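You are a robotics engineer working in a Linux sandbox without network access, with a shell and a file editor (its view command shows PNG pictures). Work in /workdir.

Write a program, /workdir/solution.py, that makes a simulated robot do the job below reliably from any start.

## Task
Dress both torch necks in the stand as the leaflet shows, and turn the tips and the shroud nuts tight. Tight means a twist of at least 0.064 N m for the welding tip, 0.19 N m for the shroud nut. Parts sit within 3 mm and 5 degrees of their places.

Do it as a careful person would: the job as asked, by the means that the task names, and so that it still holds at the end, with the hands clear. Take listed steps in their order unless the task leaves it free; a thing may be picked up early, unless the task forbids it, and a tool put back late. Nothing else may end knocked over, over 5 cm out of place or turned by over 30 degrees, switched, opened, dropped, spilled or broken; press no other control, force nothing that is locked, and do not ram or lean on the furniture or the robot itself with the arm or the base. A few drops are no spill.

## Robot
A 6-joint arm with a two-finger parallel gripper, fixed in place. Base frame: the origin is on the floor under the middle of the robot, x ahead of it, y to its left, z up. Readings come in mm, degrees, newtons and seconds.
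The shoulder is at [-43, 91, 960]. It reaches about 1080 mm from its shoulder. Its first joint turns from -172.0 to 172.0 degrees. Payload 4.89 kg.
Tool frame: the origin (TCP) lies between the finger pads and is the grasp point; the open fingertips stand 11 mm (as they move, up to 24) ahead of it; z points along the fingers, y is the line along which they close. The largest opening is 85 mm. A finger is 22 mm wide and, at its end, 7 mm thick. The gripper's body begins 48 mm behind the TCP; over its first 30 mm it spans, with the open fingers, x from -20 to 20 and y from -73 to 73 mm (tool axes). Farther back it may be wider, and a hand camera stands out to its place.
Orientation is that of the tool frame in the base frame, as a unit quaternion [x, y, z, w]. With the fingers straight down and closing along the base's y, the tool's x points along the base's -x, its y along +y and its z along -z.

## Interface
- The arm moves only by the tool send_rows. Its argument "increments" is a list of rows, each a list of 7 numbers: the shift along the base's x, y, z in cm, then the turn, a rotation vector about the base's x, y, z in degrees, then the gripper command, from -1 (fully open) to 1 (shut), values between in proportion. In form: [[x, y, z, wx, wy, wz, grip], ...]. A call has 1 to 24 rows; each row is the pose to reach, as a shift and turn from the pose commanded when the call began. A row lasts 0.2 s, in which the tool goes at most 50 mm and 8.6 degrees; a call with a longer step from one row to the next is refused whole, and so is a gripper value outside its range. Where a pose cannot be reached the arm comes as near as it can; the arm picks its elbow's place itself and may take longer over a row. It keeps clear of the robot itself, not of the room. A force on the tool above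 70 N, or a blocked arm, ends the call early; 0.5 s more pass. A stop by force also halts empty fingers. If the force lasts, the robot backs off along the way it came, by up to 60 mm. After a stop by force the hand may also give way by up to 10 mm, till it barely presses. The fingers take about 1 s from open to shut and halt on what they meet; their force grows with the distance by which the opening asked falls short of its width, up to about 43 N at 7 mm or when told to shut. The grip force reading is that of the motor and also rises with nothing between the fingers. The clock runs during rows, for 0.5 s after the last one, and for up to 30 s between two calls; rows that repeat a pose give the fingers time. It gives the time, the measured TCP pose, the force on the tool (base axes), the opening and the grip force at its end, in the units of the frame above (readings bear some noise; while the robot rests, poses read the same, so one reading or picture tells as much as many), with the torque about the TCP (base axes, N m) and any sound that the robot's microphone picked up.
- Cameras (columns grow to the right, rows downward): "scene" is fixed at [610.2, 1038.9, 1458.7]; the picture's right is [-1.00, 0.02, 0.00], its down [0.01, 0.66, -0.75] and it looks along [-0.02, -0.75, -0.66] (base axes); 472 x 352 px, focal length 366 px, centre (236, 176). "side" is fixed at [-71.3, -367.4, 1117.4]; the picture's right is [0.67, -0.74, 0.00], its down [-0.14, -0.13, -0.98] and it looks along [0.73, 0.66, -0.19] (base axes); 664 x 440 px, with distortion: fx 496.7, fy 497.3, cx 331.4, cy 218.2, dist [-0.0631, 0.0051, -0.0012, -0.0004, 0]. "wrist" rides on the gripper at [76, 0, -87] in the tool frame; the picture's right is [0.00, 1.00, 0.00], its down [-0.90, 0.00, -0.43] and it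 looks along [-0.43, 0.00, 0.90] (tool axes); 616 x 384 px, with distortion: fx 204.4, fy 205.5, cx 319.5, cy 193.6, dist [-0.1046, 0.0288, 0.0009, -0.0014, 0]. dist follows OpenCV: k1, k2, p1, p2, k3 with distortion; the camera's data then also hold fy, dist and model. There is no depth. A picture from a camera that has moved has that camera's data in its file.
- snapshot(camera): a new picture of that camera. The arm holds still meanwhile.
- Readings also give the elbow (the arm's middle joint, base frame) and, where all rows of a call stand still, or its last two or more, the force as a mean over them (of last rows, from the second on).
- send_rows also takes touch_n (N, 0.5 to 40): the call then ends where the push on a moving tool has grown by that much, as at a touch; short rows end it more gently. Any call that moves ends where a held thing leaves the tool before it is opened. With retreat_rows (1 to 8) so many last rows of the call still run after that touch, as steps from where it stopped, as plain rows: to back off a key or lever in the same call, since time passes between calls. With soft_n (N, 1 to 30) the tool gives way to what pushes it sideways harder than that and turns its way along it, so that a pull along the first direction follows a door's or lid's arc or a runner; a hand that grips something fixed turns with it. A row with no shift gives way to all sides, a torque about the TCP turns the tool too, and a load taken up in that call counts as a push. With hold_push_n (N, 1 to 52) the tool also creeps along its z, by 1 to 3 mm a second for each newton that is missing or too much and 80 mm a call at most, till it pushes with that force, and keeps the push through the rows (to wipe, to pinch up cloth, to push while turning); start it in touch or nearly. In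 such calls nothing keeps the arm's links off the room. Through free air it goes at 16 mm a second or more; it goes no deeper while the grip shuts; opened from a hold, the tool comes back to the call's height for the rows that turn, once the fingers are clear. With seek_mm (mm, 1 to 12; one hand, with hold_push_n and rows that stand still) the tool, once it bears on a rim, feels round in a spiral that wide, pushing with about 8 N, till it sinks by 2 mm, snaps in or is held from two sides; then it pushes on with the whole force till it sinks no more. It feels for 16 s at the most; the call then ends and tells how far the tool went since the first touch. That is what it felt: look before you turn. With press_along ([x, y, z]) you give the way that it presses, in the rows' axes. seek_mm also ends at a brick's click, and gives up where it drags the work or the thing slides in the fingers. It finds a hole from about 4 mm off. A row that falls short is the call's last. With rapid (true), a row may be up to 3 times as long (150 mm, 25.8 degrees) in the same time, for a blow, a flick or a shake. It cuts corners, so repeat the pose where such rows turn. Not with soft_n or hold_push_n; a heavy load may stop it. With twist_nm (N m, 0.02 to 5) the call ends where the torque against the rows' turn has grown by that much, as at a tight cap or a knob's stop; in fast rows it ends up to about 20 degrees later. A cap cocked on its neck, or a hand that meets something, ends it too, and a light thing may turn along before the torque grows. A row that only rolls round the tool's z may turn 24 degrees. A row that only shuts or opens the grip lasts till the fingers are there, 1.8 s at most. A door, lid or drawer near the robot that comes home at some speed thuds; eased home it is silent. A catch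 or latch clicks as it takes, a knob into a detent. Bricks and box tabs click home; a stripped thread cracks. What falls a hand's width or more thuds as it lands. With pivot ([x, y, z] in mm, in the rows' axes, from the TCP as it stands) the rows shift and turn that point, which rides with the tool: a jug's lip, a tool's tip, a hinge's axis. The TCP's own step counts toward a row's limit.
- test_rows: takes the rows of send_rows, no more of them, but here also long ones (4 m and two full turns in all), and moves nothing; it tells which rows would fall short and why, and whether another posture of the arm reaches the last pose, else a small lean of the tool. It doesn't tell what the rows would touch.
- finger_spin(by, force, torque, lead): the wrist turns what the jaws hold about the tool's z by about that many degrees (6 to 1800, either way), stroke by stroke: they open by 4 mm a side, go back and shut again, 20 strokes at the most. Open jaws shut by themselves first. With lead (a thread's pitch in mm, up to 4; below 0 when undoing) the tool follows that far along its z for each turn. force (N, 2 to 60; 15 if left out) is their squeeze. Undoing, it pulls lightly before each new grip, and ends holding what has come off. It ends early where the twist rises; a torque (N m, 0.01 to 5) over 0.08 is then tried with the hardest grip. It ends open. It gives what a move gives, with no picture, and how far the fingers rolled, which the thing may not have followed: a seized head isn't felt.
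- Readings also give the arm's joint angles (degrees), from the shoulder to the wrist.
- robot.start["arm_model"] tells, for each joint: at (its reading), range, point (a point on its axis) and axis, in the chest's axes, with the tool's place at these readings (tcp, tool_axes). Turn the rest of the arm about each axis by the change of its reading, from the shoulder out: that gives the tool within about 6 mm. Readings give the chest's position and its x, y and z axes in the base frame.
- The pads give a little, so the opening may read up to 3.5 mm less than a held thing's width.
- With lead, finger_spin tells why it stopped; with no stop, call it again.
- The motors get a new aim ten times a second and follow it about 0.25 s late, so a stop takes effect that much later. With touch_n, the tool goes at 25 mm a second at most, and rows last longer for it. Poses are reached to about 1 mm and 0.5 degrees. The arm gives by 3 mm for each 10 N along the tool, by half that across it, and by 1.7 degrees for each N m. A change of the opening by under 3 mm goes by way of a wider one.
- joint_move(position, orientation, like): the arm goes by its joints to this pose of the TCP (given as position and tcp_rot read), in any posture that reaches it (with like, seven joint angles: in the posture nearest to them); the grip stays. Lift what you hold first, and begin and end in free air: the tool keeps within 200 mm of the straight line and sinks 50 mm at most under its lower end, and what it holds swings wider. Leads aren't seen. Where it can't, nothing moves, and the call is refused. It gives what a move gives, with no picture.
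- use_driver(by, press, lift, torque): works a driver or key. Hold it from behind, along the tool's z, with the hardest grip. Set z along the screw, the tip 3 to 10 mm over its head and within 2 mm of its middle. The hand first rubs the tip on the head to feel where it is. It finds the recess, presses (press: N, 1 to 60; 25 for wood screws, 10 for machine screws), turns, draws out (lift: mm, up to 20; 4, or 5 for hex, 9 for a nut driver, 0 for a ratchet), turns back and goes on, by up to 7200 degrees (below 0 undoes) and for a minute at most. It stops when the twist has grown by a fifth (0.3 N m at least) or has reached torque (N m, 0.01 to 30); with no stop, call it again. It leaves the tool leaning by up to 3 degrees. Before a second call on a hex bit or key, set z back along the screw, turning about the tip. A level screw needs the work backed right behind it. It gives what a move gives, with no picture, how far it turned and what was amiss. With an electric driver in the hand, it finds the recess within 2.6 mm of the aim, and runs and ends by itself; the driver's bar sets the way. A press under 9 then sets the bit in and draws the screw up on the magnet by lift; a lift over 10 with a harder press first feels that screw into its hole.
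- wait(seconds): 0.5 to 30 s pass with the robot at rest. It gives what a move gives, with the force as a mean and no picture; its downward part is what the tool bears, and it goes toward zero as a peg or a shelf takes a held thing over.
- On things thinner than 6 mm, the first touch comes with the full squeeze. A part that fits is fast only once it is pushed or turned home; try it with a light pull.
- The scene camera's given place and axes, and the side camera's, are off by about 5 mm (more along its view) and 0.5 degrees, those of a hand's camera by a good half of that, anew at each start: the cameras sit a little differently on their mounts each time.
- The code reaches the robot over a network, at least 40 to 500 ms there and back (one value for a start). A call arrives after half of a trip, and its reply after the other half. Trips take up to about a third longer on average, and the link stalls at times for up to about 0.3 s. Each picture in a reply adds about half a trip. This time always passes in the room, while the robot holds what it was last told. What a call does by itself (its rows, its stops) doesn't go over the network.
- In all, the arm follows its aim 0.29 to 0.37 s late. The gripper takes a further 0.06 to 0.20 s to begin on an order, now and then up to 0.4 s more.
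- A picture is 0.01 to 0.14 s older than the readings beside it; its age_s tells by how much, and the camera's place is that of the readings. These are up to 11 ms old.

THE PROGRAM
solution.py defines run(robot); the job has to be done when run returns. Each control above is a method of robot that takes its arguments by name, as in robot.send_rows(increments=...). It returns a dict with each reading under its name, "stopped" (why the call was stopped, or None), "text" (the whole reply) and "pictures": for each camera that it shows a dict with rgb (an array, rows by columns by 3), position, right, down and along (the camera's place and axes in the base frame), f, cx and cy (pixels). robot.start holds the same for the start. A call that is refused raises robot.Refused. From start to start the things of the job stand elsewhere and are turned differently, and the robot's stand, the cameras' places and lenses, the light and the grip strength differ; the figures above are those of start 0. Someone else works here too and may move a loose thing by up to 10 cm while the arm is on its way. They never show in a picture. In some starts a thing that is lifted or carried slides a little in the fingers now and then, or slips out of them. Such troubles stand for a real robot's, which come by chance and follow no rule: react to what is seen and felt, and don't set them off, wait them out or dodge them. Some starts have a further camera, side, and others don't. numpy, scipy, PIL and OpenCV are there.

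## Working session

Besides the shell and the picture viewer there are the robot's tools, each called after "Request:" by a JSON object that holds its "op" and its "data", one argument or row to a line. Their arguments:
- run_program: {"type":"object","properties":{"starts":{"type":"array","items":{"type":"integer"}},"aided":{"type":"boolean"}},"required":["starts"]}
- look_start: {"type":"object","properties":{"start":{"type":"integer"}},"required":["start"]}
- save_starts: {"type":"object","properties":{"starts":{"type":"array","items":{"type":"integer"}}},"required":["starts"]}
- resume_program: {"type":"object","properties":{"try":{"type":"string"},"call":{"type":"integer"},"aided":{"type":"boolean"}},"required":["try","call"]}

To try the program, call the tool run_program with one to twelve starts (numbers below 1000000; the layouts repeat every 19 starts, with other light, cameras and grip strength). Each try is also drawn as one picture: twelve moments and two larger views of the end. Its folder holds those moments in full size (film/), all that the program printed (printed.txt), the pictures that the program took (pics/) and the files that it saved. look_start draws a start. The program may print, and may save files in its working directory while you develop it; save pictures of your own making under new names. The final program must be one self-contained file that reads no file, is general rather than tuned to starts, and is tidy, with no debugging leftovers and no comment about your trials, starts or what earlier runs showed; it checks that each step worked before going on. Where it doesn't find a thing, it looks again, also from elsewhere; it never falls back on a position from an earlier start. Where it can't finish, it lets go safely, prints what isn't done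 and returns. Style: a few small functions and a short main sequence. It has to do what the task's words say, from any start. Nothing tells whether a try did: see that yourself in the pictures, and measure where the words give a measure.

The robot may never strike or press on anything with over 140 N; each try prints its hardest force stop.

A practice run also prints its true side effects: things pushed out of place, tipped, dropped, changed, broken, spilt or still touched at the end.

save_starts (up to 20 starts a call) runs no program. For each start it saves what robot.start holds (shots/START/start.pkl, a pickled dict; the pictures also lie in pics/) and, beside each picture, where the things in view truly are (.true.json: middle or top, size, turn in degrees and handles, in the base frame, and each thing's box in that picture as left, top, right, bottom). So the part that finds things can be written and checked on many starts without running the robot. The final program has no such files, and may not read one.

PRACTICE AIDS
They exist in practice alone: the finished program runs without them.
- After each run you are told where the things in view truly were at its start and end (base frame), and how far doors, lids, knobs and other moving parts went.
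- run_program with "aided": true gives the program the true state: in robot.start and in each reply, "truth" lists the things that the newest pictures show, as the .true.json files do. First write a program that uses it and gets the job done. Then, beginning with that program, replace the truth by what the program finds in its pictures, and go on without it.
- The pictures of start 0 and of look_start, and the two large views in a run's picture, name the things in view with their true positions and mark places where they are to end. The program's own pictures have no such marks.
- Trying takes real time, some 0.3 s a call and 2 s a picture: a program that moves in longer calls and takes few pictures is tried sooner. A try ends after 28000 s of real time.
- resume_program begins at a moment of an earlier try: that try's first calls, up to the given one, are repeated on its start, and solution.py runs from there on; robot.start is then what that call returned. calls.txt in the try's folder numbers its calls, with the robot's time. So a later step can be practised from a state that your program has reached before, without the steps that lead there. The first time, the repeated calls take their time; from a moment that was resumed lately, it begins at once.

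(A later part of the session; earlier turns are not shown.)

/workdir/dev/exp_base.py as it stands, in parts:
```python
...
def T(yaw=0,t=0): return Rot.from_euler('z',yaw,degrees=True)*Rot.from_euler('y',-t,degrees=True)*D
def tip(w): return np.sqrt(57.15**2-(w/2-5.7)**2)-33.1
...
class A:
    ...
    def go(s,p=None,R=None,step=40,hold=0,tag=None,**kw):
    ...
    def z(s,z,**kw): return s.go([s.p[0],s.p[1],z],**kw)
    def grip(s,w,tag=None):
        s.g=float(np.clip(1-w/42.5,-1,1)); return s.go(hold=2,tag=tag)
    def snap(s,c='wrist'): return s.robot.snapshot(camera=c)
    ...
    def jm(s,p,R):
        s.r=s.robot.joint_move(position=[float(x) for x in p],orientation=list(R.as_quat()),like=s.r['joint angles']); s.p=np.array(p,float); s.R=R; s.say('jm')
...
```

View /tmp/a.png

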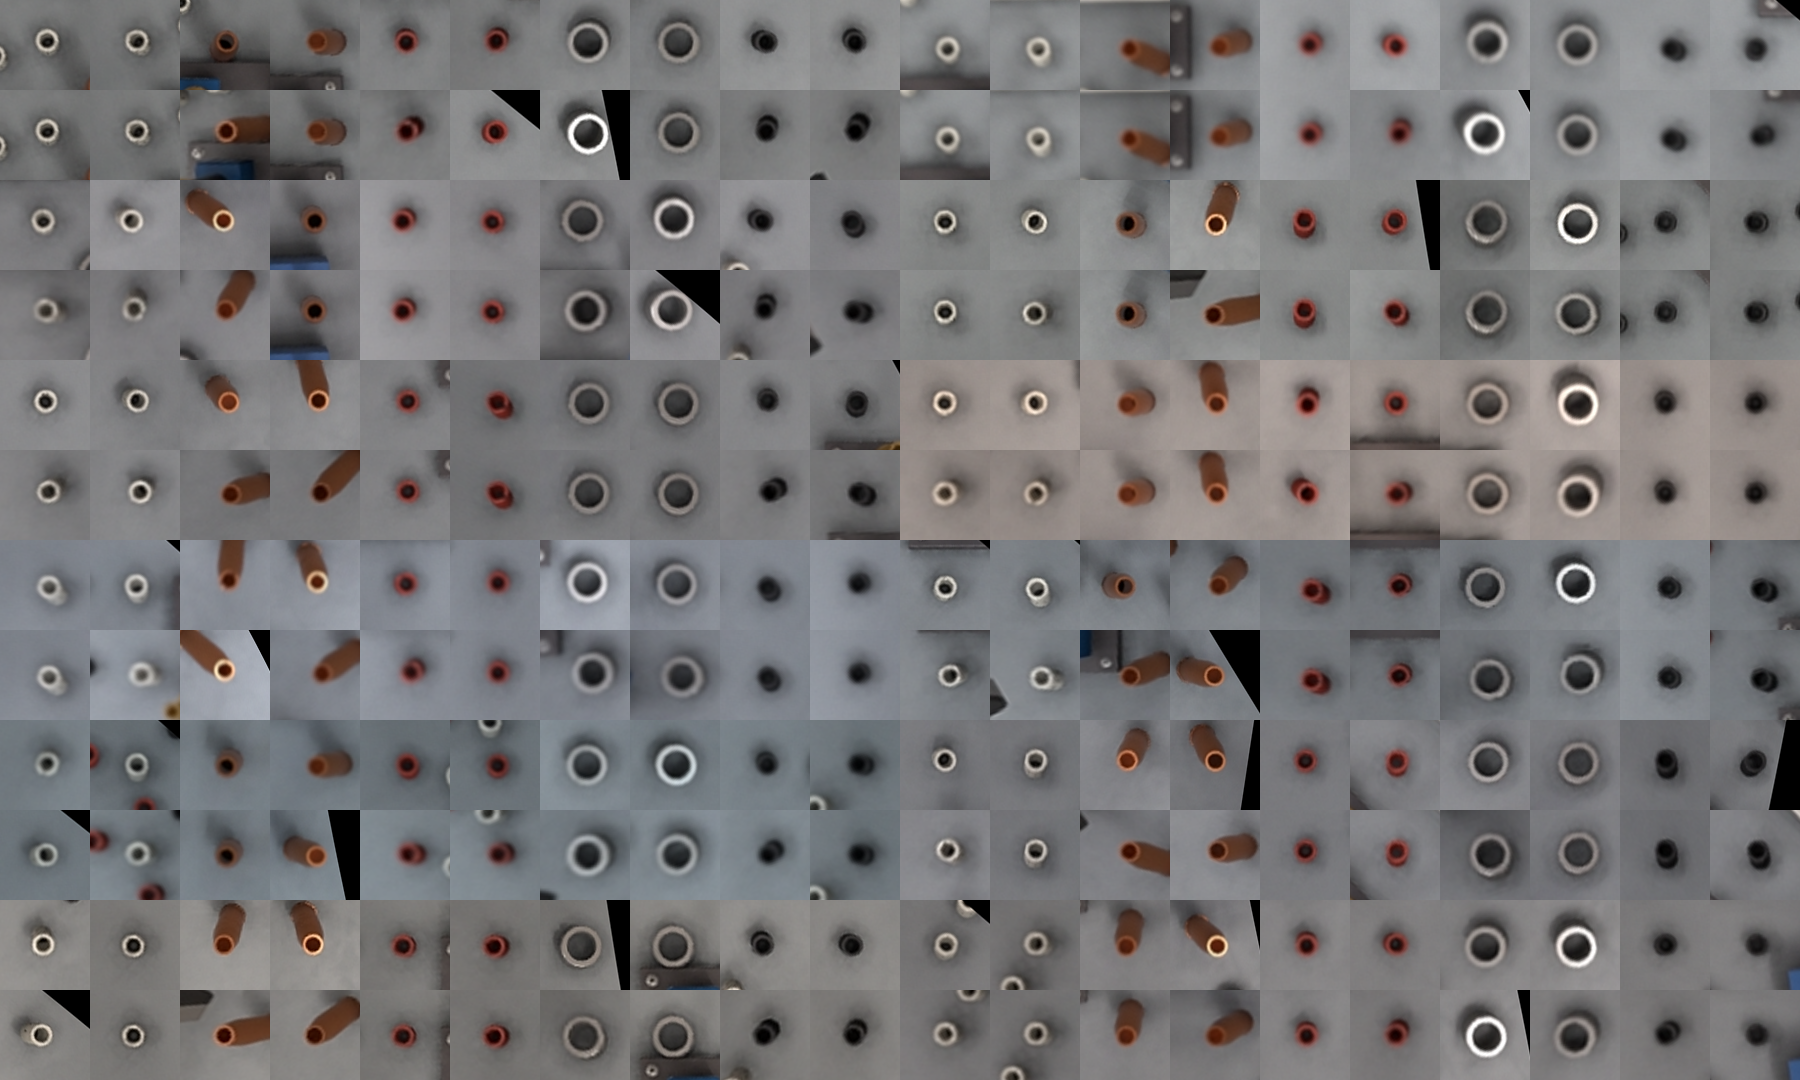

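```bash
cd /workdir; cat dev/exp_base.py > solution.py; cat >> solution.py <<'E'
import json
W={'neck liner':(8,790),'welding tip':(12,791),'insulator ring':(22,743),'gas diffuser':(22,745),'spatter guard':(22,743),'gas shroud':(29,770),'shroud nut':(41,742)}
def run(robot):
    a=A(robot); ev=open('ev.txt','w')
    a.z(1100)
    T_={}
    for t in a.snap('scene')['truth']: T_[t['name']+str(t['centre'])]=t
    al=list(T_.values())
    def P(*x): print(*x,file=ev,flush=True)
    def near(name,p,cam='wrist'):
        L=[t for t in a.snap(cam)['truth'] if t['name']==name]
        return min(L,key=lambda t:np.linalg.norm(np.subtract(t['centre'],p))) if L else None
    def sh(t): return t and (t['centre'],t['yaw'],t['tilt'])
    for name,(w,zt) in W.items():
      for t in [t for t in al if t['name']==name]:
        c=np.array(t['centre']); az=np.degrees(np.arctan2(c[1],c[0]-60)); r=np.hypot(c[0]-60,c[1])
        if r>850: continue
        def clear(y):
            d=np.array([-np.sin(np.radians(y)),np.cos(np.radians(y))])
            return min(np.linalg.norm(np.array(o['centre'][:2])-c[:2]-k*d) for o in al if o is not t for k in(-45,-25,25,45))-abs(y-az)*.1
        yaw=max(az+np.arange(-60,61,15),key=clear)
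        if w<13:
            h=[o for o in al if o['name']=='tip holder'][0]; yaw=h['yaw']+(90 if w==8 else 150)
        P('##',name,sh(t),'t',a.r['t'])
        a.grip(w+16); a.go([*c[:2],975],T(yaw),hold=1)
        t1=near(name,c); 
        if t1 is None: P('unseen'); continue
        if t1['centre']!=t['centre']: P('MOVED at 975',sh(t1)); c=np.array(t1['centre']); a.go([*c[:2],975],hold=1)
        a.z(zt+tip(w)+70,hold=1); t2=near(name,c)
        if t2 and t2['centre']!=t1['centre']: P('MOVED at hover',sh(t2)); c=np.array(t2['centre']); a.z(975); a.go([*c[:2],975]); a.z(zt+tip(w)+70,hold=1)
        a.z(zt+tip(w),step=8,touch_n=10)
        if a.r['stopped']: P('hit',a.r['position']); a.z(975); continue
        a.grip(0); w0=a.r['grip_width']
        if w0<3: P('EMPTY',sh(near(name,c))); a.grip(w+16); a.z(975); continue
        off=c-a.p; lost=False
        for k,(p,st) in enumerate((([*c[:2],zt+tip(w)+60],8),([*c[:2],975],40),([*(c[:2]*0.8+[0,40]),975],40),([*c[:2],975],40),([*c[:2],zt+tip(w)+60],40))):
            a.go(p,step=st,hold=1)
            if a.r['stopped'] or a.r['grip_width']<3:
                P('STOP',k,a.r['t'],a.r['position'],a.r['grip_width'],a.r['text'][-300:].replace('\n','|')); a.snap(); robot.wait(seconds=2)
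                P(' now',[sh(o) for o in a.snap('scene')['truth'] if o['name']==name]); lost=True; break
            if k in(1,4):
                u=near(name,a.p+off)
                d=u and np.round(np.array(u['centre'])-a.p-off)
                P('  SLID' if u is None or np.abs(d).max()>1 or u['tilt']>1 else '  ok',k,d,u and u['tilt'],w0,a.r['grip_width'])
        if not lost: a.z(zt+tip(w)+1,step=6,touch_n=6)
        a.grip(w+16); a.jm([*a.p[:2],975],a.R)
E
```

```text
(no output)
```

Request:
{"op": "run_program", "data": {
  "starts": [40,41,42,43,44,45,46,47,48,50,51,52],
  "aided": true
}}

```text
start 40: the program crashed; ended at 2 s after 2 calls; force stops 0; side effects: none; picture: runs/012_start40/film.png
truly, at the start (base frame, mm): insulator ring middle [502.0, 624.0, 747.0], turned 33.0 degrees; gas diffuser middle [823.0, 322.0, 750.0], turned 72.0 degrees; spatter guard middle [545.0, 354.0, 747.0], turned -63.0 degrees; gas shroud middle [630.0, 154.0, 776.0], turned 93.0 degrees; insulator ring middle [636.0, 569.0, 747.0], turned 140.0 degrees; gas diffuser middle [493.0, 379.0, 750.0], turned 27.0 degrees; spatter guard middle [792.0, 617.0, 747.0], turned 2.0 degrees; gas shroud middle [785.0, 43.0, 776.0], turned -113.0 degrees; welding tip middle [715.0, 94.0, 802.0], turned 2.0 degrees; shroud nut middle [771.0, 265.0, 748.0], turned -88.0 degrees; welding tip middle [717.0, 49.0, 802.0], turned 2.0 degrees; shroud nut middle [527.0, 228.0, 748.0], turned -137.0 degrees
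truly, at the end (base frame, mm): insulator ring middle [502.0, 624.0, 747.0], turned 33.0 degrees; gas diffuser middle [823.0, 322.0, 750.0], turned 72.0 degrees; spatter guard middle [545.0, 354.0, 747.0], turned -63.0 degrees; gas shroud middle [630.0, 154.0, 776.0], turned 93.0 degrees; insulator ring middle [636.0, 569.0, 747.0], turned 140.0 degrees; gas diffuser middle [493.0, 379.0, 750.0], turned 27.0 degrees; spatter guard middle [792.0, 617.0, 747.0], turned 2.0 degrees; gas shroud middle [785.0, 43.0, 776.0], turned -113.0 degrees; welding tip middle [715.0, 94.0, 802.0], turned 2.0 degrees; shroud nut middle [771.0, 265.0, 748.0], turned -88.0 degrees; welding tip middle [717.0, 49.0, 802.0], turned 2.0 degrees; shroud nut middle [527.0, 228.0, 748.0], turned -137.0 degrees
Traceback (most recent call last):
  File "solution.py", line 71, in run
    h=[o for o in al if o['name']=='tip holder'][0]; yaw=h['yaw']+(90 if w==8 else 150)
      ~~~~~~~~~~~~~~~~~~~~~~~~~~~~~~~~~~~~~~~~~~^^^
IndexError: list index out of range

start 41: the program ran to its end; ended at 179 s after 114 calls; force stops 0; side effects: none; picture: runs/012_start41/film.png
truly, at the start (base frame, mm): neck liner middle [941.0, 36.0, 772.0], turned -94.0 degrees; insulator ring middle [761.0, 346.0, 747.0], turned -62.0 degrees; gas diffuser middle [634.0, 481.0, 750.0], turned 159.0 degrees; spatter guard middle [678.0, 297.0, 747.0], turned -119.0 degrees; gas shroud middle [720.0, -4.0, 776.0], turned 5.0 degrees; neck liner middle [938.0, -9.0, 772.0], turned -94.0 degrees; insulator ring middle [958.0, 488.0, 747.0], turned 99.0 degrees; gas diffuser middle [688.0, 193.0, 750.0], turned -48.0 degrees; spatter guard middle [904.0, 282.0, 747.0], turned 45.0 degrees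; gas shroud middle [569.0, 2.0, 776.0], turned 8.0 degrees; welding tip middle [935.0, -54.0, 802.0], turned -4.0 degrees; shroud nut middle [814.0, -184.0, 748.0], turned -178.0 degrees; welding tip middle [932.0, -99.0, 802.0], turned -4.0 degrees; shroud nut middle [887.0, -255.0, 748.0], turned -17.0 degrees
truly, at the end (base frame, mm): neck liner middle [941.0, 36.0, 772.0], turned -94.0 degrees; insulator ring middle [761.0, 346.0, 747.0], turned -62.0 degrees; gas diffuser middle [648.0, 411.0, 750.0], turned 166.0 degrees; spatter guard middle [678.0, 297.0, 747.0], turned -118.0 degrees; gas shroud middle [720.0, -4.0, 776.0], turned 6.0 degrees; neck liner middle [938.0, -9.0, 772.0], turned -94.0 degrees; insulator ring middle [958.0, 488.0, 747.0], turned 99.0 degrees; gas diffuser middle [688.0, 193.0, 750.0], turned -49.0 degrees; spatter guard middle [904.0, 282.0, 747.0], turned 45.0 degrees; gas shroud middle [570.0, 2.0, 776.0], turned 9.0 degrees; welding tip middle [935.0, -54.0, 802.0], turned -4.0 degrees; shroud nut middle [814.0, -184.0, 748.0], turned -178.0 degrees; welding tip middle [932.0, -99.0, 802.0], turned -4.0 degrees; shroud nut middle [887.0, -255.0, 748.0], turned -17.0 degrees; tip holder middle [937.0, -32.0, 764.0], turned -94.0 degrees

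start 42: the program crashed; ended at 1 s after 2 calls; force stops 0; side effects: none; picture: runs/012_start42/film.png
truly, at the start (base frame, mm): neck liner middle [839.0, 235.0, 772.0], turned -107.0 degrees; insulator ring middle [623.0, 449.0, 747.0], turned -6.0 degrees; gas diffuser middle [762.0, 702.0, 750.0], turned -89.0 degrees; spatter guard middle [760.0, 623.0, 747.0], turned 5.0 degrees; gas shroud middle [531.0, 76.0, 776.0], turned -42.0 degrees; neck liner middle [826.0, 192.0, 772.0], turned -107.0 degrees; insulator ring middle [525.0, 532.0, 747.0], turned 108.0 degrees; gas diffuser middle [751.0, 552.0, 750.0], turned -110.0 degrees; spatter guard middle [564.0, 604.0, 747.0], turned -112.0 degrees; gas shroud middle [638.0, -4.0, 776.0], turned 81.0 degrees; welding tip middle [813.0, 149.0, 802.0], turned -17.0 degrees; shroud nut middle [660.0, 248.0, 748.0], turned -114.0 degrees; welding tip middle [800.0, 106.0, 802.0], turned -17.0 degrees; shroud nut middle [807.0, 18.0, 748.0], turned 131.0 degrees
truly, at the end (base frame, mm): neck liner middle [839.0, 235.0, 772.0], turned -107.0 degrees; insulator ring middle [623.0, 449.0, 747.0], turned -6.0 degrees; gas diffuser middle [762.0, 702.0, 750.0], turned -89.0 degrees; spatter guard middle [760.0, 623.0, 747.0], turned 5.0 degrees; gas shroud middle [531.0, 76.0, 776.0], turned -42.0 degrees; neck liner middle [826.0, 192.0, 772.0], turned -107.0 degrees; insulator ring middle [525.0, 532.0, 747.0], turned 108.0 degrees; gas diffuser middle [751.0, 552.0, 750.0], turned -110.0 degrees; spatter guard middle [564.0, 604.0, 747.0], turned -112.0 degrees; gas shroud middle [638.0, -4.0, 776.0], turned 81.0 degrees; welding tip middle [813.0, 149.0, 802.0], turned -17.0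 degrees; shroud nut middle [660.0, 248.0, 748.0], turned -114.0 degrees; welding tip middle [800.0, 106.0, 802.0], turned -17.0 degrees; shroud nut middle [807.0, 18.0, 748.0], turned 131.0 degrees
Traceback (most recent call last):
  File "solution.py", line 71, in run
    h=[o for o in al if o['name']=='tip holder'][0]; yaw=h['yaw']+(90 if w==8 else 150)
      ~~~~~~~~~~~~~~~~~~~~~~~~~~~~~~~~~~~~~~~~~~^^^
IndexError: list index out of range

start 43: the program crashed; ended at 1 s after 2 calls; force stops 0; side effects: none; picture: runs/012_start43/film.png
truly, at the start (base frame, mm): insulator ring middle [749.0, 578.0, 747.0], turned 63.0 degrees; gas diffuser middle [614.0, 374.0, 750.0], turned -20.0 degrees; spatter guard middle [641.0, 258.0, 747.0], turned 52.0 degrees; gas shroud middle [745.0, -180.0, 776.0], turned 117.0 degrees; insulator ring middle [694.0, 520.0, 747.0], turned -77.0 degrees; gas diffuser middle [736.0, 527.0, 750.0], turned -103.0 degrees; spatter guard middle [780.0, 486.0, 747.0], turned -20.0 degrees; gas shroud middle [761.0, -68.0, 776.0], turned 72.0 degrees; welding tip middle [867.0, 2.0, 802.0], turned -10.0 degrees; shroud nut middle [681.0, 75.0, 748.0], turned -90.0 degrees; welding tip middle [859.0, -42.0, 802.0], turned -10.0 degrees; shroud nut middle [631.0, 188.0, 748.0], turned -165.0 degrees
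truly, at the end (base frame, mm): insulator ring middle [749.0, 578.0, 747.0], turned 63.0 degrees; gas diffuser middle [614.0, 374.0, 750.0], turned -20.0 degrees; spatter guard middle [641.0, 258.0, 747.0], turned 52.0 degrees; gas shroud middle [745.0, -180.0, 776.0], turned 117.0 degrees; insulator ring middle [694.0, 520.0, 747.0], turned -77.0 degrees; gas diffuser middle [736.0, 527.0, 750.0], turned -103.0 degrees; spatter guard middle [780.0, 486.0, 747.0], turned -20.0 degrees; gas shroud middle [761.0, -68.0, 776.0], turned 72.0 degrees; welding tip middle [867.0, 2.0, 802.0], turned -10.0 degrees; shroud nut middle [681.0, 75.0, 748.0], turned -90.0 degrees; welding tip middle [859.0, -42.0, 802.0], turned -10.0 degrees; shroud nut middle [631.0, 188.0, 748.0], turned -165.0 degrees
Traceback (most recent call last):
  File "solution.py", line 71, in run
    h=[o for o in al if o['name']=='tip holder'][0]; yaw=h['yaw']+(90 if w==8 else 150)
      ~~~~~~~~~~~~~~~~~~~~~~~~~~~~~~~~~~~~~~~~~~^^^
IndexError: list index out of range

start 44: the program crashed; ended at 1 s after 2 calls; force stops 0; side effects: none; picture: runs/012_start44/film.png
truly, at the start (base frame, mm): neck liner middle [817.0, 127.0, 772.0], turned -98.0 degrees; insulator ring middle [755.0, 402.0, 747.0], turned -114.0 degrees; gas diffuser middle [547.0, 274.0, 750.0], turned -152.0 degrees; spatter guard middle [598.0, 244.0, 747.0], turned 41.0 degrees; gas shroud middle [610.0, -153.0, 776.0], turned -51.0 degrees; insulator ring middle [756.0, 473.0, 747.0], turned -69.0 degrees; gas diffuser middle [582.0, 533.0, 750.0], turned 38.0 degrees; spatter guard middle [539.0, 410.0, 747.0], turned -175.0 degrees; gas shroud middle [626.0, -1.0, 776.0], turned 52.0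 degrees; welding tip middle [804.0, 38.0, 802.0], turned -8.0 degrees; shroud nut middle [917.0, -52.0, 748.0], turned 73.0 degrees; welding tip middle [798.0, -7.0, 802.0], turned -8.0 degrees; shroud nut middle [786.0, 331.0, 748.0], turned -116.0 degrees
truly, at the end (base frame, mm): insulator ring middle [755.0, 402.0, 747.0], turned -114.0 degrees; gas diffuser middle [547.0, 274.0, 750.0], turned -152.0 degrees; spatter guard middle [598.0, 244.0, 747.0], turned 41.0 degrees; gas shroud middle [610.0, -153.0, 776.0], turned -51.0 degrees; insulator ring middle [756.0, 473.0, 747.0], turned -69.0 degrees; gas diffuser middle [582.0, 533.0, 750.0], turned 38.0 degrees; spatter guard middle [539.0, 410.0, 747.0], turned -175.0 degrees; gas shroud middle [626.0, -1.0, 776.0], turned 52.0 degrees; welding tip middle [804.0, 38.0, 802.0], turned -8.0 degrees; shroud nut middle [917.0, -52.0, 748.0], turned 73.0 degrees; welding tip middle [798.0, -7.0, 802.0], turned -8.0 degrees; shroud nut middle [786.0, 331.0, 748.0], turned -116.0 degrees
Traceback (most recent call last):
  File "solution.py", line 71, in run
    h=[o for o in al if o['name']=='tip holder'][0]; yaw=h['yaw']+(90 if w==8 else 150)
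      ~~~~~~~~~~~~~~~~~~~~~~~~~~~~~~~~~~~~~~~~~~^^^
IndexError: list index out of range

start 45: the program crashed; ended at 1 s after 2 calls; force stops 0; side effects: none; picture: runs/012_start45/film.png
truly, at the start (base frame, mm): insulator ring middle [520.0, 612.0, 747.0], turned 175.0 degrees; gas diffuser middle [843.0, 330.0, 750.0], turned -107.0 degrees; spatter guard middle [702.0, 703.0, 747.0], turned -4.0 degrees; gas shroud middle [889.0, 245.0, 776.0], turned 6.0 degrees; insulator ring middle [555.0, 383.0, 747.0], turned -76.0 degrees; gas diffuser middle [903.0, 374.0, 750.0], turned -66.0 degrees; spatter guard middle [691.0, 467.0, 747.0], turned 59.0 degrees; gas shroud middle [771.0, 177.0, 776.0], turned 160.0 degrees; welding tip middle [808.0, 15.0, 802.0], turned -32.0 degrees; shroud nut middle [504.0, 46.0, 748.0], turned 52.0 degrees; welding tip middle [785.0, -24.0, 802.0], turned -32.0 degrees; shroud nut middle [628.0, 316.0, 748.0], turned 100.0 degrees
truly, at the end (base frame, mm): insulator ring middle [520.0, 612.0, 747.0], turned 175.0 degrees; gas diffuser middle [843.0, 330.0, 750.0], turned -107.0 degrees; spatter guard middle [702.0, 703.0, 747.0], turned -4.0 degrees; gas shroud middle [889.0, 245.0, 776.0], turned 6.0 degrees; insulator ring middle [555.0, 383.0, 747.0], turned -76.0 degrees; gas diffuser middle [903.0, 374.0, 750.0], turned -66.0 degrees; spatter guard middle [691.0, 467.0, 747.0], turned 59.0 degrees; gas shroud middle [771.0, 177.0, 776.0], turned 160.0 degrees; welding tip middle [808.0, 15.0, 802.0], turned -32.0 degrees; shroud nut middle [504.0, 46.0, 748.0], turned 52.0 degrees; welding tip middle [785.0, -24.0, 802.0], turned -32.0 degrees; shroud nut middle [628.0, 316.0,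 748.0], turned 100.0 degrees
Traceback (most recent call last):
  File "solution.py", line 71, in run
    h=[o for o in al if o['name']=='tip holder'][0]; yaw=h['yaw']+(90 if w==8 else 150)
      ~~~~~~~~~~~~~~~~~~~~~~~~~~~~~~~~~~~~~~~~~~^^^
IndexError: list index out of range

start 46: the program crashed; ended at 1 s after 2 calls; force stops 0; side effects: none; picture: runs/012_start46/film.png
truly, at the start (base frame, mm): neck liner middle [835.0, 9.0, 772.0], turned -104.0 degrees; insulator ring middle [875.0, 115.0, 747.0], turned -107.0 degrees; gas diffuser middle [902.0, 213.0, 750.0], turned 118.0 degrees; spatter guard middle [678.0, 298.0, 747.0], turned 84.0 degrees; gas shroud middle [956.0, -190.0, 776.0], turned 103.0 degrees; neck liner middle [825.0, -35.0, 772.0], turned -104.0 degrees; insulator ring middle [850.0, 268.0, 747.0], turned 10.0 degrees; gas diffuser middle [799.0, 379.0, 750.0], turned 19.0 degrees; spatter guard middle [724.0, 409.0, 747.0], turned 122.0 degrees; gas shroud middle [699.0, -119.0, 776.0], turned 77.0 degrees; welding tip middle [814.0, -78.0, 802.0], turned -14.0 degrees; shroud nut middle [685.0, 42.0, 748.0], turned -148.0 degrees; welding tip middle [804.0, -122.0, 802.0], turned -14.0 degrees; shroud nut middle [651.0, -58.0, 748.0], turned 161.0 degrees
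truly, at the end (base frame, mm): neck liner middle [835.0, 9.0, 772.0], turned -104.0 degrees; insulator ring middle [875.0, 115.0, 747.0], turned -107.0 degrees; gas diffuser middle [902.0, 213.0, 750.0], turned 118.0 degrees; spatter guard middle [678.0, 298.0, 747.0], turned 84.0 degrees; gas shroud middle [956.0, -190.0, 776.0], turned 103.0 degrees; neck liner middle [825.0, -35.0, 772.0], turned -104.0 degrees; insulator ring middle [850.0, 268.0, 747.0], turned 10.0 degrees; gas diffuser middle [799.0, 379.0, 750.0], turned 19.0 degrees; spatter guard middle [724.0, 409.0, 747.0], turned 122.0 degrees; gas shroud middle [699.0, -119.0, 776.0], turned 77.0 degrees; welding tip middle [814.0, -78.0, 802.0], turned -14.0 degrees; shroud nut middle [685.0, 42.0, 748.0], turned -148.0 degrees; welding tip middle [804.0, -122.0, 802.0], turned -14.0 degrees; shroud nut middle [651.0, -58.0, 748.0], turned 161.0 degrees
Traceback (most recent call last):
  File "solution.py", line 71, in run
    h=[o for o in al if o['name']=='tip holder'][0]; yaw=h['yaw']+(90 if w==8 else 150)
      ~~~~~~~~~~~~~~~~~~~~~~~~~~~~~~~~~~~~~~~~~~^^^
IndexError: list index out of range

start 47: the program crashed; ended at 1 s after 2 calls; force stops 0; side effects: none; picture: runs/012_start47/film.png
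truly, at the start (base frame, mm): neck liner middle [881.0, 44.0, 772.0], turned -103.0 degrees; insulator ring middle [904.0, 344.0, 747.0], turned -2.0 degrees; gas diffuser middle [894.0, 254.0, 750.0], turned 52.0 degrees; spatter guard middle [586.0, 279.0, 747.0], turned -35.0 degrees; gas shroud middle [683.0, -55.0, 776.0], turned 165.0 degrees; neck liner middle [872.0, 0.0, 772.0], turned -103.0 degrees; insulator ring middle [686.0, 330.0, 747.0], turned 172.0 degrees; gas diffuser middle [830.0, 459.0, 750.0], turned 159.0 degrees; spatter guard middle [664.0, 191.0, 747.0], turned 37.0 degrees; gas shroud middle [695.0, 38.0, 776.0], turned 27.0 degrees; welding tip middle [862.0, -44.0, 802.0], turned -13.0 degrees; shroud nut middle [672.0, 123.0, 748.0], turned -49.0 degrees; welding tip middle [852.0, -88.0, 802.0], turned -13.0 degrees; shroud nut middle [659.0, 265.0, 748.0], turned 143.0 degrees
truly, at the end (base frame, mm): neck liner middle [881.0, 44.0, 772.0], turned -103.0 degrees; insulator ring middle [904.0, 344.0, 747.0], turned -2.0 degrees; gas diffuser middle [894.0, 254.0, 750.0], turned 52.0 degrees; spatter guard middle [586.0, 279.0, 747.0], turned -35.0 degrees; gas shroud middle [683.0, -55.0, 776.0], turned 165.0 degrees; neck liner middle [872.0, 0.0, 772.0], turned -103.0 degrees; insulator ring middle [686.0, 330.0, 747.0], turned 172.0 degrees; gas diffuser middle [830.0, 459.0, 750.0], turned 159.0 degrees; spatter guard middle [664.0, 191.0, 747.0], turned 37.0 degrees; gas shroud middle [695.0, 38.0, 776.0], turned 27.0 degrees; welding tip middle [862.0, -44.0, 802.0], turned -13.0 degrees; shroud nut middle [672.0, 123.0, 748.0], turned -49.0 degrees; welding tip middle [852.0, -88.0, 802.0], turned -13.0 degrees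; shroud nut middle [659.0, 265.0, 748.0], turned 143.0 degrees
Traceback (most recent call last):
  File "solution.py", line 71, in run
    h=[o for o in al if o['name']=='tip holder'][0]; yaw=h['yaw']+(90 if w==8 else 150)
      ~~~~~~~~~~~~~~~~~~~~~~~~~~~~~~~~~~~~~~~~~~^^^
IndexError: list index out of range

start 48: the program crashed; ended at 2 s after 2 calls; force stops 0; side effects: none; picture: runs/012_start48/film.png
truly, at the start (base frame, mm): neck liner middle [875.0, 215.0, 772.0], turned -81.0 degrees; insulator ring middle [774.0, 558.0, 747.0], turned 155.0 degrees; gas diffuser middle [665.0, 486.0, 750.0], turned 46.0 degrees; spatter guard middle [688.0, 655.0, 747.0], turned -8.0 degrees; gas shroud middle [824.0, -78.0, 776.0], turned 54.0 degrees; neck liner middle [882.0, 171.0, 772.0], turned -81.0 degrees; insulator ring middle [592.0, 533.0, 747.0], turned 51.0 degrees; gas diffuser middle [830.0, 549.0, 750.0], turned 142.0 degrees; spatter guard middle [648.0, 609.0, 747.0], turned 110.0 degrees; gas shroud middle [814.0, 1.0, 776.0], turned 160.0 degrees; welding tip middle [889.0, 126.0, 802.0], turned 9.0 degrees; shroud nut middle [706.0, 126.0, 748.0], turned -123.0 degrees; welding tip middle [897.0, 82.0, 802.0], turned 9.0 degrees; shroud nut middle [607.0, 77.0, 748.0], turned 12.0 degrees
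truly, at the end (base frame, mm): neck liner middle [875.0, 215.0, 772.0], turned -81.0 degrees; insulator ring middle [774.0, 558.0, 747.0], turned 155.0 degrees; gas diffuser middle [665.0, 486.0, 750.0], turned 46.0 degrees; spatter guard middle [688.0, 655.0, 747.0], turned -8.0 degrees; gas shroud middle [824.0, -78.0, 776.0], turned 54.0 degrees; neck liner middle [882.0, 171.0, 772.0], turned -81.0 degrees; insulator ring middle [592.0, 533.0, 747.0], turned 51.0 degrees; gas diffuser middle [830.0, 549.0, 750.0], turned 142.0 degrees; spatter guard middle [648.0, 609.0, 747.0], turned 110.0 degrees; gas shroud middle [814.0, 1.0, 776.0], turned 160.0 degrees; welding tip middle [889.0, 126.0, 802.0], turned 9.0 degrees; shroud nut middle [706.0, 126.0, 748.0], turned -123.0 degrees; welding tip middle [897.0, 82.0, 802.0], turned 9.0 degrees; shroud nut middle [607.0, 77.0, 748.0], turned 12.0 degrees
Traceback (most recent call last):
  File "solution.py", line 71, in run
    h=[o for o in al if o['name']=='tip holder'][0]; yaw=h['yaw']+(90 if w==8 else 150)
      ~~~~~~~~~~~~~~~~~~~~~~~~~~~~~~~~~~~~~~~~~~^^^
IndexError: list index out of range

start 50: the program crashed; ended at 1 s after 2 calls; force stops 0; side effects: none; picture: runs/012_start50/film.png
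truly, at the start (base frame, mm): neck liner middle [830.0, 186.0, 772.0], turned -108.0 degrees; insulator ring middle [591.0, 409.0, 747.0], turned 146.0 degrees; gas diffuser middle [862.0, 295.0, 750.0], turned 64.0 degrees; spatter guard middle [798.0, 364.0, 747.0], turned -101.0 degrees; gas shroud middle [584.0, 124.0, 776.0], turned 45.0 degrees; neck liner middle [816.0, 143.0, 772.0], turned -108.0 degrees; insulator ring middle [556.0, 477.0, 747.0], turned 59.0 degrees; gas diffuser middle [804.0, 646.0, 750.0], turned 43.0 degrees; spatter guard middle [649.0, 435.0, 747.0], turned 33.0 degrees; gas shroud middle [604.0, -46.0, 776.0], turned 138.0 degrees; welding tip middle [802.0, 100.0, 802.0], turned -18.0 degrees; shroud nut middle [697.0, 87.0, 748.0], turned -165.0 degrees; welding tip middle [788.0, 57.0, 802.0], turned -18.0 degrees; shroud nut middle [654.0, 286.0, 748.0], turned -12.0 degrees
truly, at the end (base frame, mm): neck liner middle [830.0, 186.0, 772.0], turned -108.0 degrees; insulator ring middle [591.0, 409.0, 747.0], turned 146.0 degrees; gas diffuser middle [862.0, 295.0, 750.0], turned 64.0 degrees; spatter guard middle [798.0, 364.0, 747.0], turned -101.0 degrees; gas shroud middle [584.0, 124.0, 776.0], turned 45.0 degrees; insulator ring middle [556.0, 477.0, 747.0], turned 59.0 degrees; gas diffuser middle [804.0, 646.0, 750.0], turned 43.0 degrees; spatter guard middle [649.0, 435.0, 747.0], turned 33.0 degrees; gas shroud middle [604.0, -46.0, 776.0], turned 138.0 degrees; welding tip middle [802.0, 100.0, 802.0], turned -18.0 degrees; shroud nut middle [697.0, 87.0, 748.0], turned -165.0 degrees; welding tip middle [788.0, 57.0, 802.0], turned -18.0 degrees; shroud nut middle [654.0, 286.0, 748.0], turned -12.0 degrees
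Traceback (most recent call last):
  File "solution.py", line 71, in run
    h=[o for o in al if o['name']=='tip holder'][0]; yaw=h['yaw']+(90 if w==8 else 150)
      ~~~~~~~~~~~~~~~~~~~~~~~~~~~~~~~~~~~~~~~~~~^^^
IndexError: list index out of range

start 51: the program crashed; ended at 2 s after 2 calls; force stops 0; side effects: none; picture: runs/012_start51/film.png
truly, at the start (base frame, mm): neck liner middle [662.0, 47.0, 772.0], turned -103.0 degrees; insulator ring middle [562.0, 100.0, 747.0], turned 105.0 degrees; gas diffuser middle [656.0, 498.0, 750.0], turned -21.0 degrees; spatter guard middle [509.0, 491.0, 747.0], turned -142.0 degrees; gas shroud middle [758.0, -116.0, 776.0], turned -131.0 degrees; neck liner middle [651.0, 3.0, 772.0], turned -103.0 degrees; insulator ring middle [754.0, 243.0, 747.0], turned 127.0 degrees; gas diffuser middle [612.0, 417.0, 750.0], turned -143.0 degrees; spatter guard middle [565.0, 558.0, 747.0], turned 175.0 degrees; gas shroud middle [568.0, 274.0, 776.0], turned -157.0 degrees; welding tip middle [641.0, -41.0, 802.0], turned -13.0 degrees; shroud nut middle [766.0, 148.0, 748.0], turned 126.0 degrees; welding tip middle [631.0, -85.0, 802.0], turned -13.0 degrees; shroud nut middle [427.0, -17.0, 748.0], turned 19.0 degrees
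truly, at the end (base frame, mm): insulator ring middle [562.0, 100.0, 747.0], turned 105.0 degrees; gas diffuser middle [656.0, 498.0, 750.0], turned -21.0 degrees; spatter guard middle [509.0, 491.0, 747.0], turned -142.0 degrees; gas shroud middle [758.0, -116.0, 776.0], turned -131.0 degrees; insulator ring middle [754.0, 243.0, 747.0], turned 127.0 degrees; gas diffuser middle [612.0, 417.0, 750.0], turned -143.0 degrees; spatter guard middle [565.0, 558.0, 747.0], turned 175.0 degrees; gas shroud middle [568.0, 274.0, 776.0], turned -157.0 degrees; welding tip middle [641.0, -41.0, 802.0], turned -13.0 degrees; shroud nut middle [766.0, 148.0, 748.0], turned 126.0 degrees; welding tip middle [631.0, -85.0, 802.0], turned -13.0 degrees; shroud nut middle [427.0, -17.0, 748.0], turned 19.0 degrees
Traceback (most recent call last):
  File "solution.py", line 71, in run
    h=[o for o in al if o['name']=='tip holder'][0]; yaw=h['yaw']+(90 if w==8 else 150)
      ~~~~~~~~~~~~~~~~~~~~~~~~~~~~~~~~~~~~~~~~~~^^^
IndexError: list index out of range

start 52: the program crashed; ended at 1 s after 2 calls; force stops 0; side effects: none; picture: runs/012_start52/film.png
truly, at the start (base frame, mm): insulator ring middle [892.0, 600.0, 747.0], turned -103.0 degrees; gas diffuser middle [682.0, 477.0, 750.0], turned 20.0 degrees; spatter guard middle [648.0, 622.0, 747.0], turned -88.0 degrees; gas shroud middle [734.0, 238.0, 776.0], turned -178.0 degrees; insulator ring middle [689.0, 397.0, 747.0], turned -21.0 degrees; gas diffuser middle [774.0, 588.0, 750.0], turned 76.0 degrees; spatter guard middle [844.0, 531.0, 747.0], turned -129.0 degrees; gas shroud middle [705.0, 152.0, 776.0], turned -175.0 degrees; welding tip middle [830.0, 122.0, 802.0], turned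 -1.0 degrees; shroud nut middle [854.0, -25.0, 748.0], turned -37.0 degrees; welding tip middle [830.0, 77.0, 802.0], turned -1.0 degrees; shroud nut middle [608.0, -17.0, 748.0], turned 135.0 degrees
truly, at the end (base frame, mm): insulator ring middle [892.0, 600.0, 747.0], turned -103.0 degrees; gas diffuser middle [682.0, 477.0, 750.0], turned 20.0 degrees; spatter guard middle [648.0, 622.0, 747.0], turned -88.0 degrees; gas shroud middle [734.0, 238.0, 776.0], turned -178.0 degrees; insulator ring middle [689.0, 397.0, 747.0], turned -21.0 degrees; gas diffuser middle [774.0, 588.0, 750.0], turned 76.0 degrees; spatter guard middle [844.0, 531.0, 747.0], turned -129.0 degrees; gas shroud middle [705.0, 152.0, 776.0], turned -175.0 degrees; welding tip middle [830.0, 122.0, 802.0], turned -1.0 degrees; shroud nut middle [854.0, -25.0, 748.0], turned -37.0 degrees; welding tip middle [830.0, 77.0, 802.0], turned -1.0 degrees; shroud nut middle [608.0, -17.0, 748.0], turned 135.0 degrees
Traceback (most recent call last):
  File "solution.py", line 71, in run
    h=[o for o in al if o['name']=='tip holder'][0]; yaw=h['yaw']+(90 if w==8 else 150)
      ~~~~~~~~~~~~~~~~~~~~~~~~~~~~~~~~~~~~~~~~~~^^^
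IndexError: list index out of range
```

```bash
cd /workdir; cat runs/012_start41/ev.txt; python3 - <<'E'
s=open('solution.py').read()
s=s.replace("h=[o for o in al if o['name']=='tip holder'][0]; yaw=h['yaw']+(90 if w==8 else 150)","yaw=t['yaw']+(90 if w==8 else 0)")
s=s.replace("def run(robot):","def run(robot):\n    try: run2(robot)\n    except Exception: import traceback; open('err.txt','w').write(traceback.format_exc())\ndef run2(robot):")
open('solution.py','w').write(s)
E
```

```text
## insulator ring ([761.0, 346.0, 747.0], -62.0, 0) t 0.9
  ok 1 [ 1.  0. -1.] 0 22.3 22.3
  ok 4 [1. 1. 0.] 0 22.3 22.3
## gas diffuser ([634.0, 481.0, 750.0], 159.0, 0) t 29.1
EMPTY ([648.0, 411.0, 750.0], 166.0, 0)
## gas diffuser ([688.0, 193.0, 750.0], -48.0, 0) t 44.6
  ok 1 [ 0.  0. -0.] 0 22.0 22.0
  ok 4 [-1.  0.  0.] 0 22.0 22.0
## spatter guard ([678.0, 297.0, 747.0], -119.0, 0) t 72.0
  ok 1 [ 0.  0. -0.] 0 22.0 22.0
  ok 4 [ 0.  0. -1.] 0 22.0 22.0
## gas shroud ([720.0, -4.0, 776.0], 5.0, 0) t 98.1
  ok 1 [ 0.  0. -1.] 0 29.1 29.1
  ok 4 [0. 0. 1.] 0 29.1 29.1
## gas shroud ([569.0, 2.0, 776.0], 8.0, 0) t 125.2
  ok 1 [1. 0. 0.] 0 28.9 28.9
  ok 4 [0. 0. 0.] 0 28.9 28.9
## shroud nut ([814.0, -184.0, 748.0], -178.0, 0) t 151.6
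  ok 1 [1. 0. 0.] 0 40.9 40.9
  ok 4 [-1. -1.  0.] 0 40.9 40.9
```

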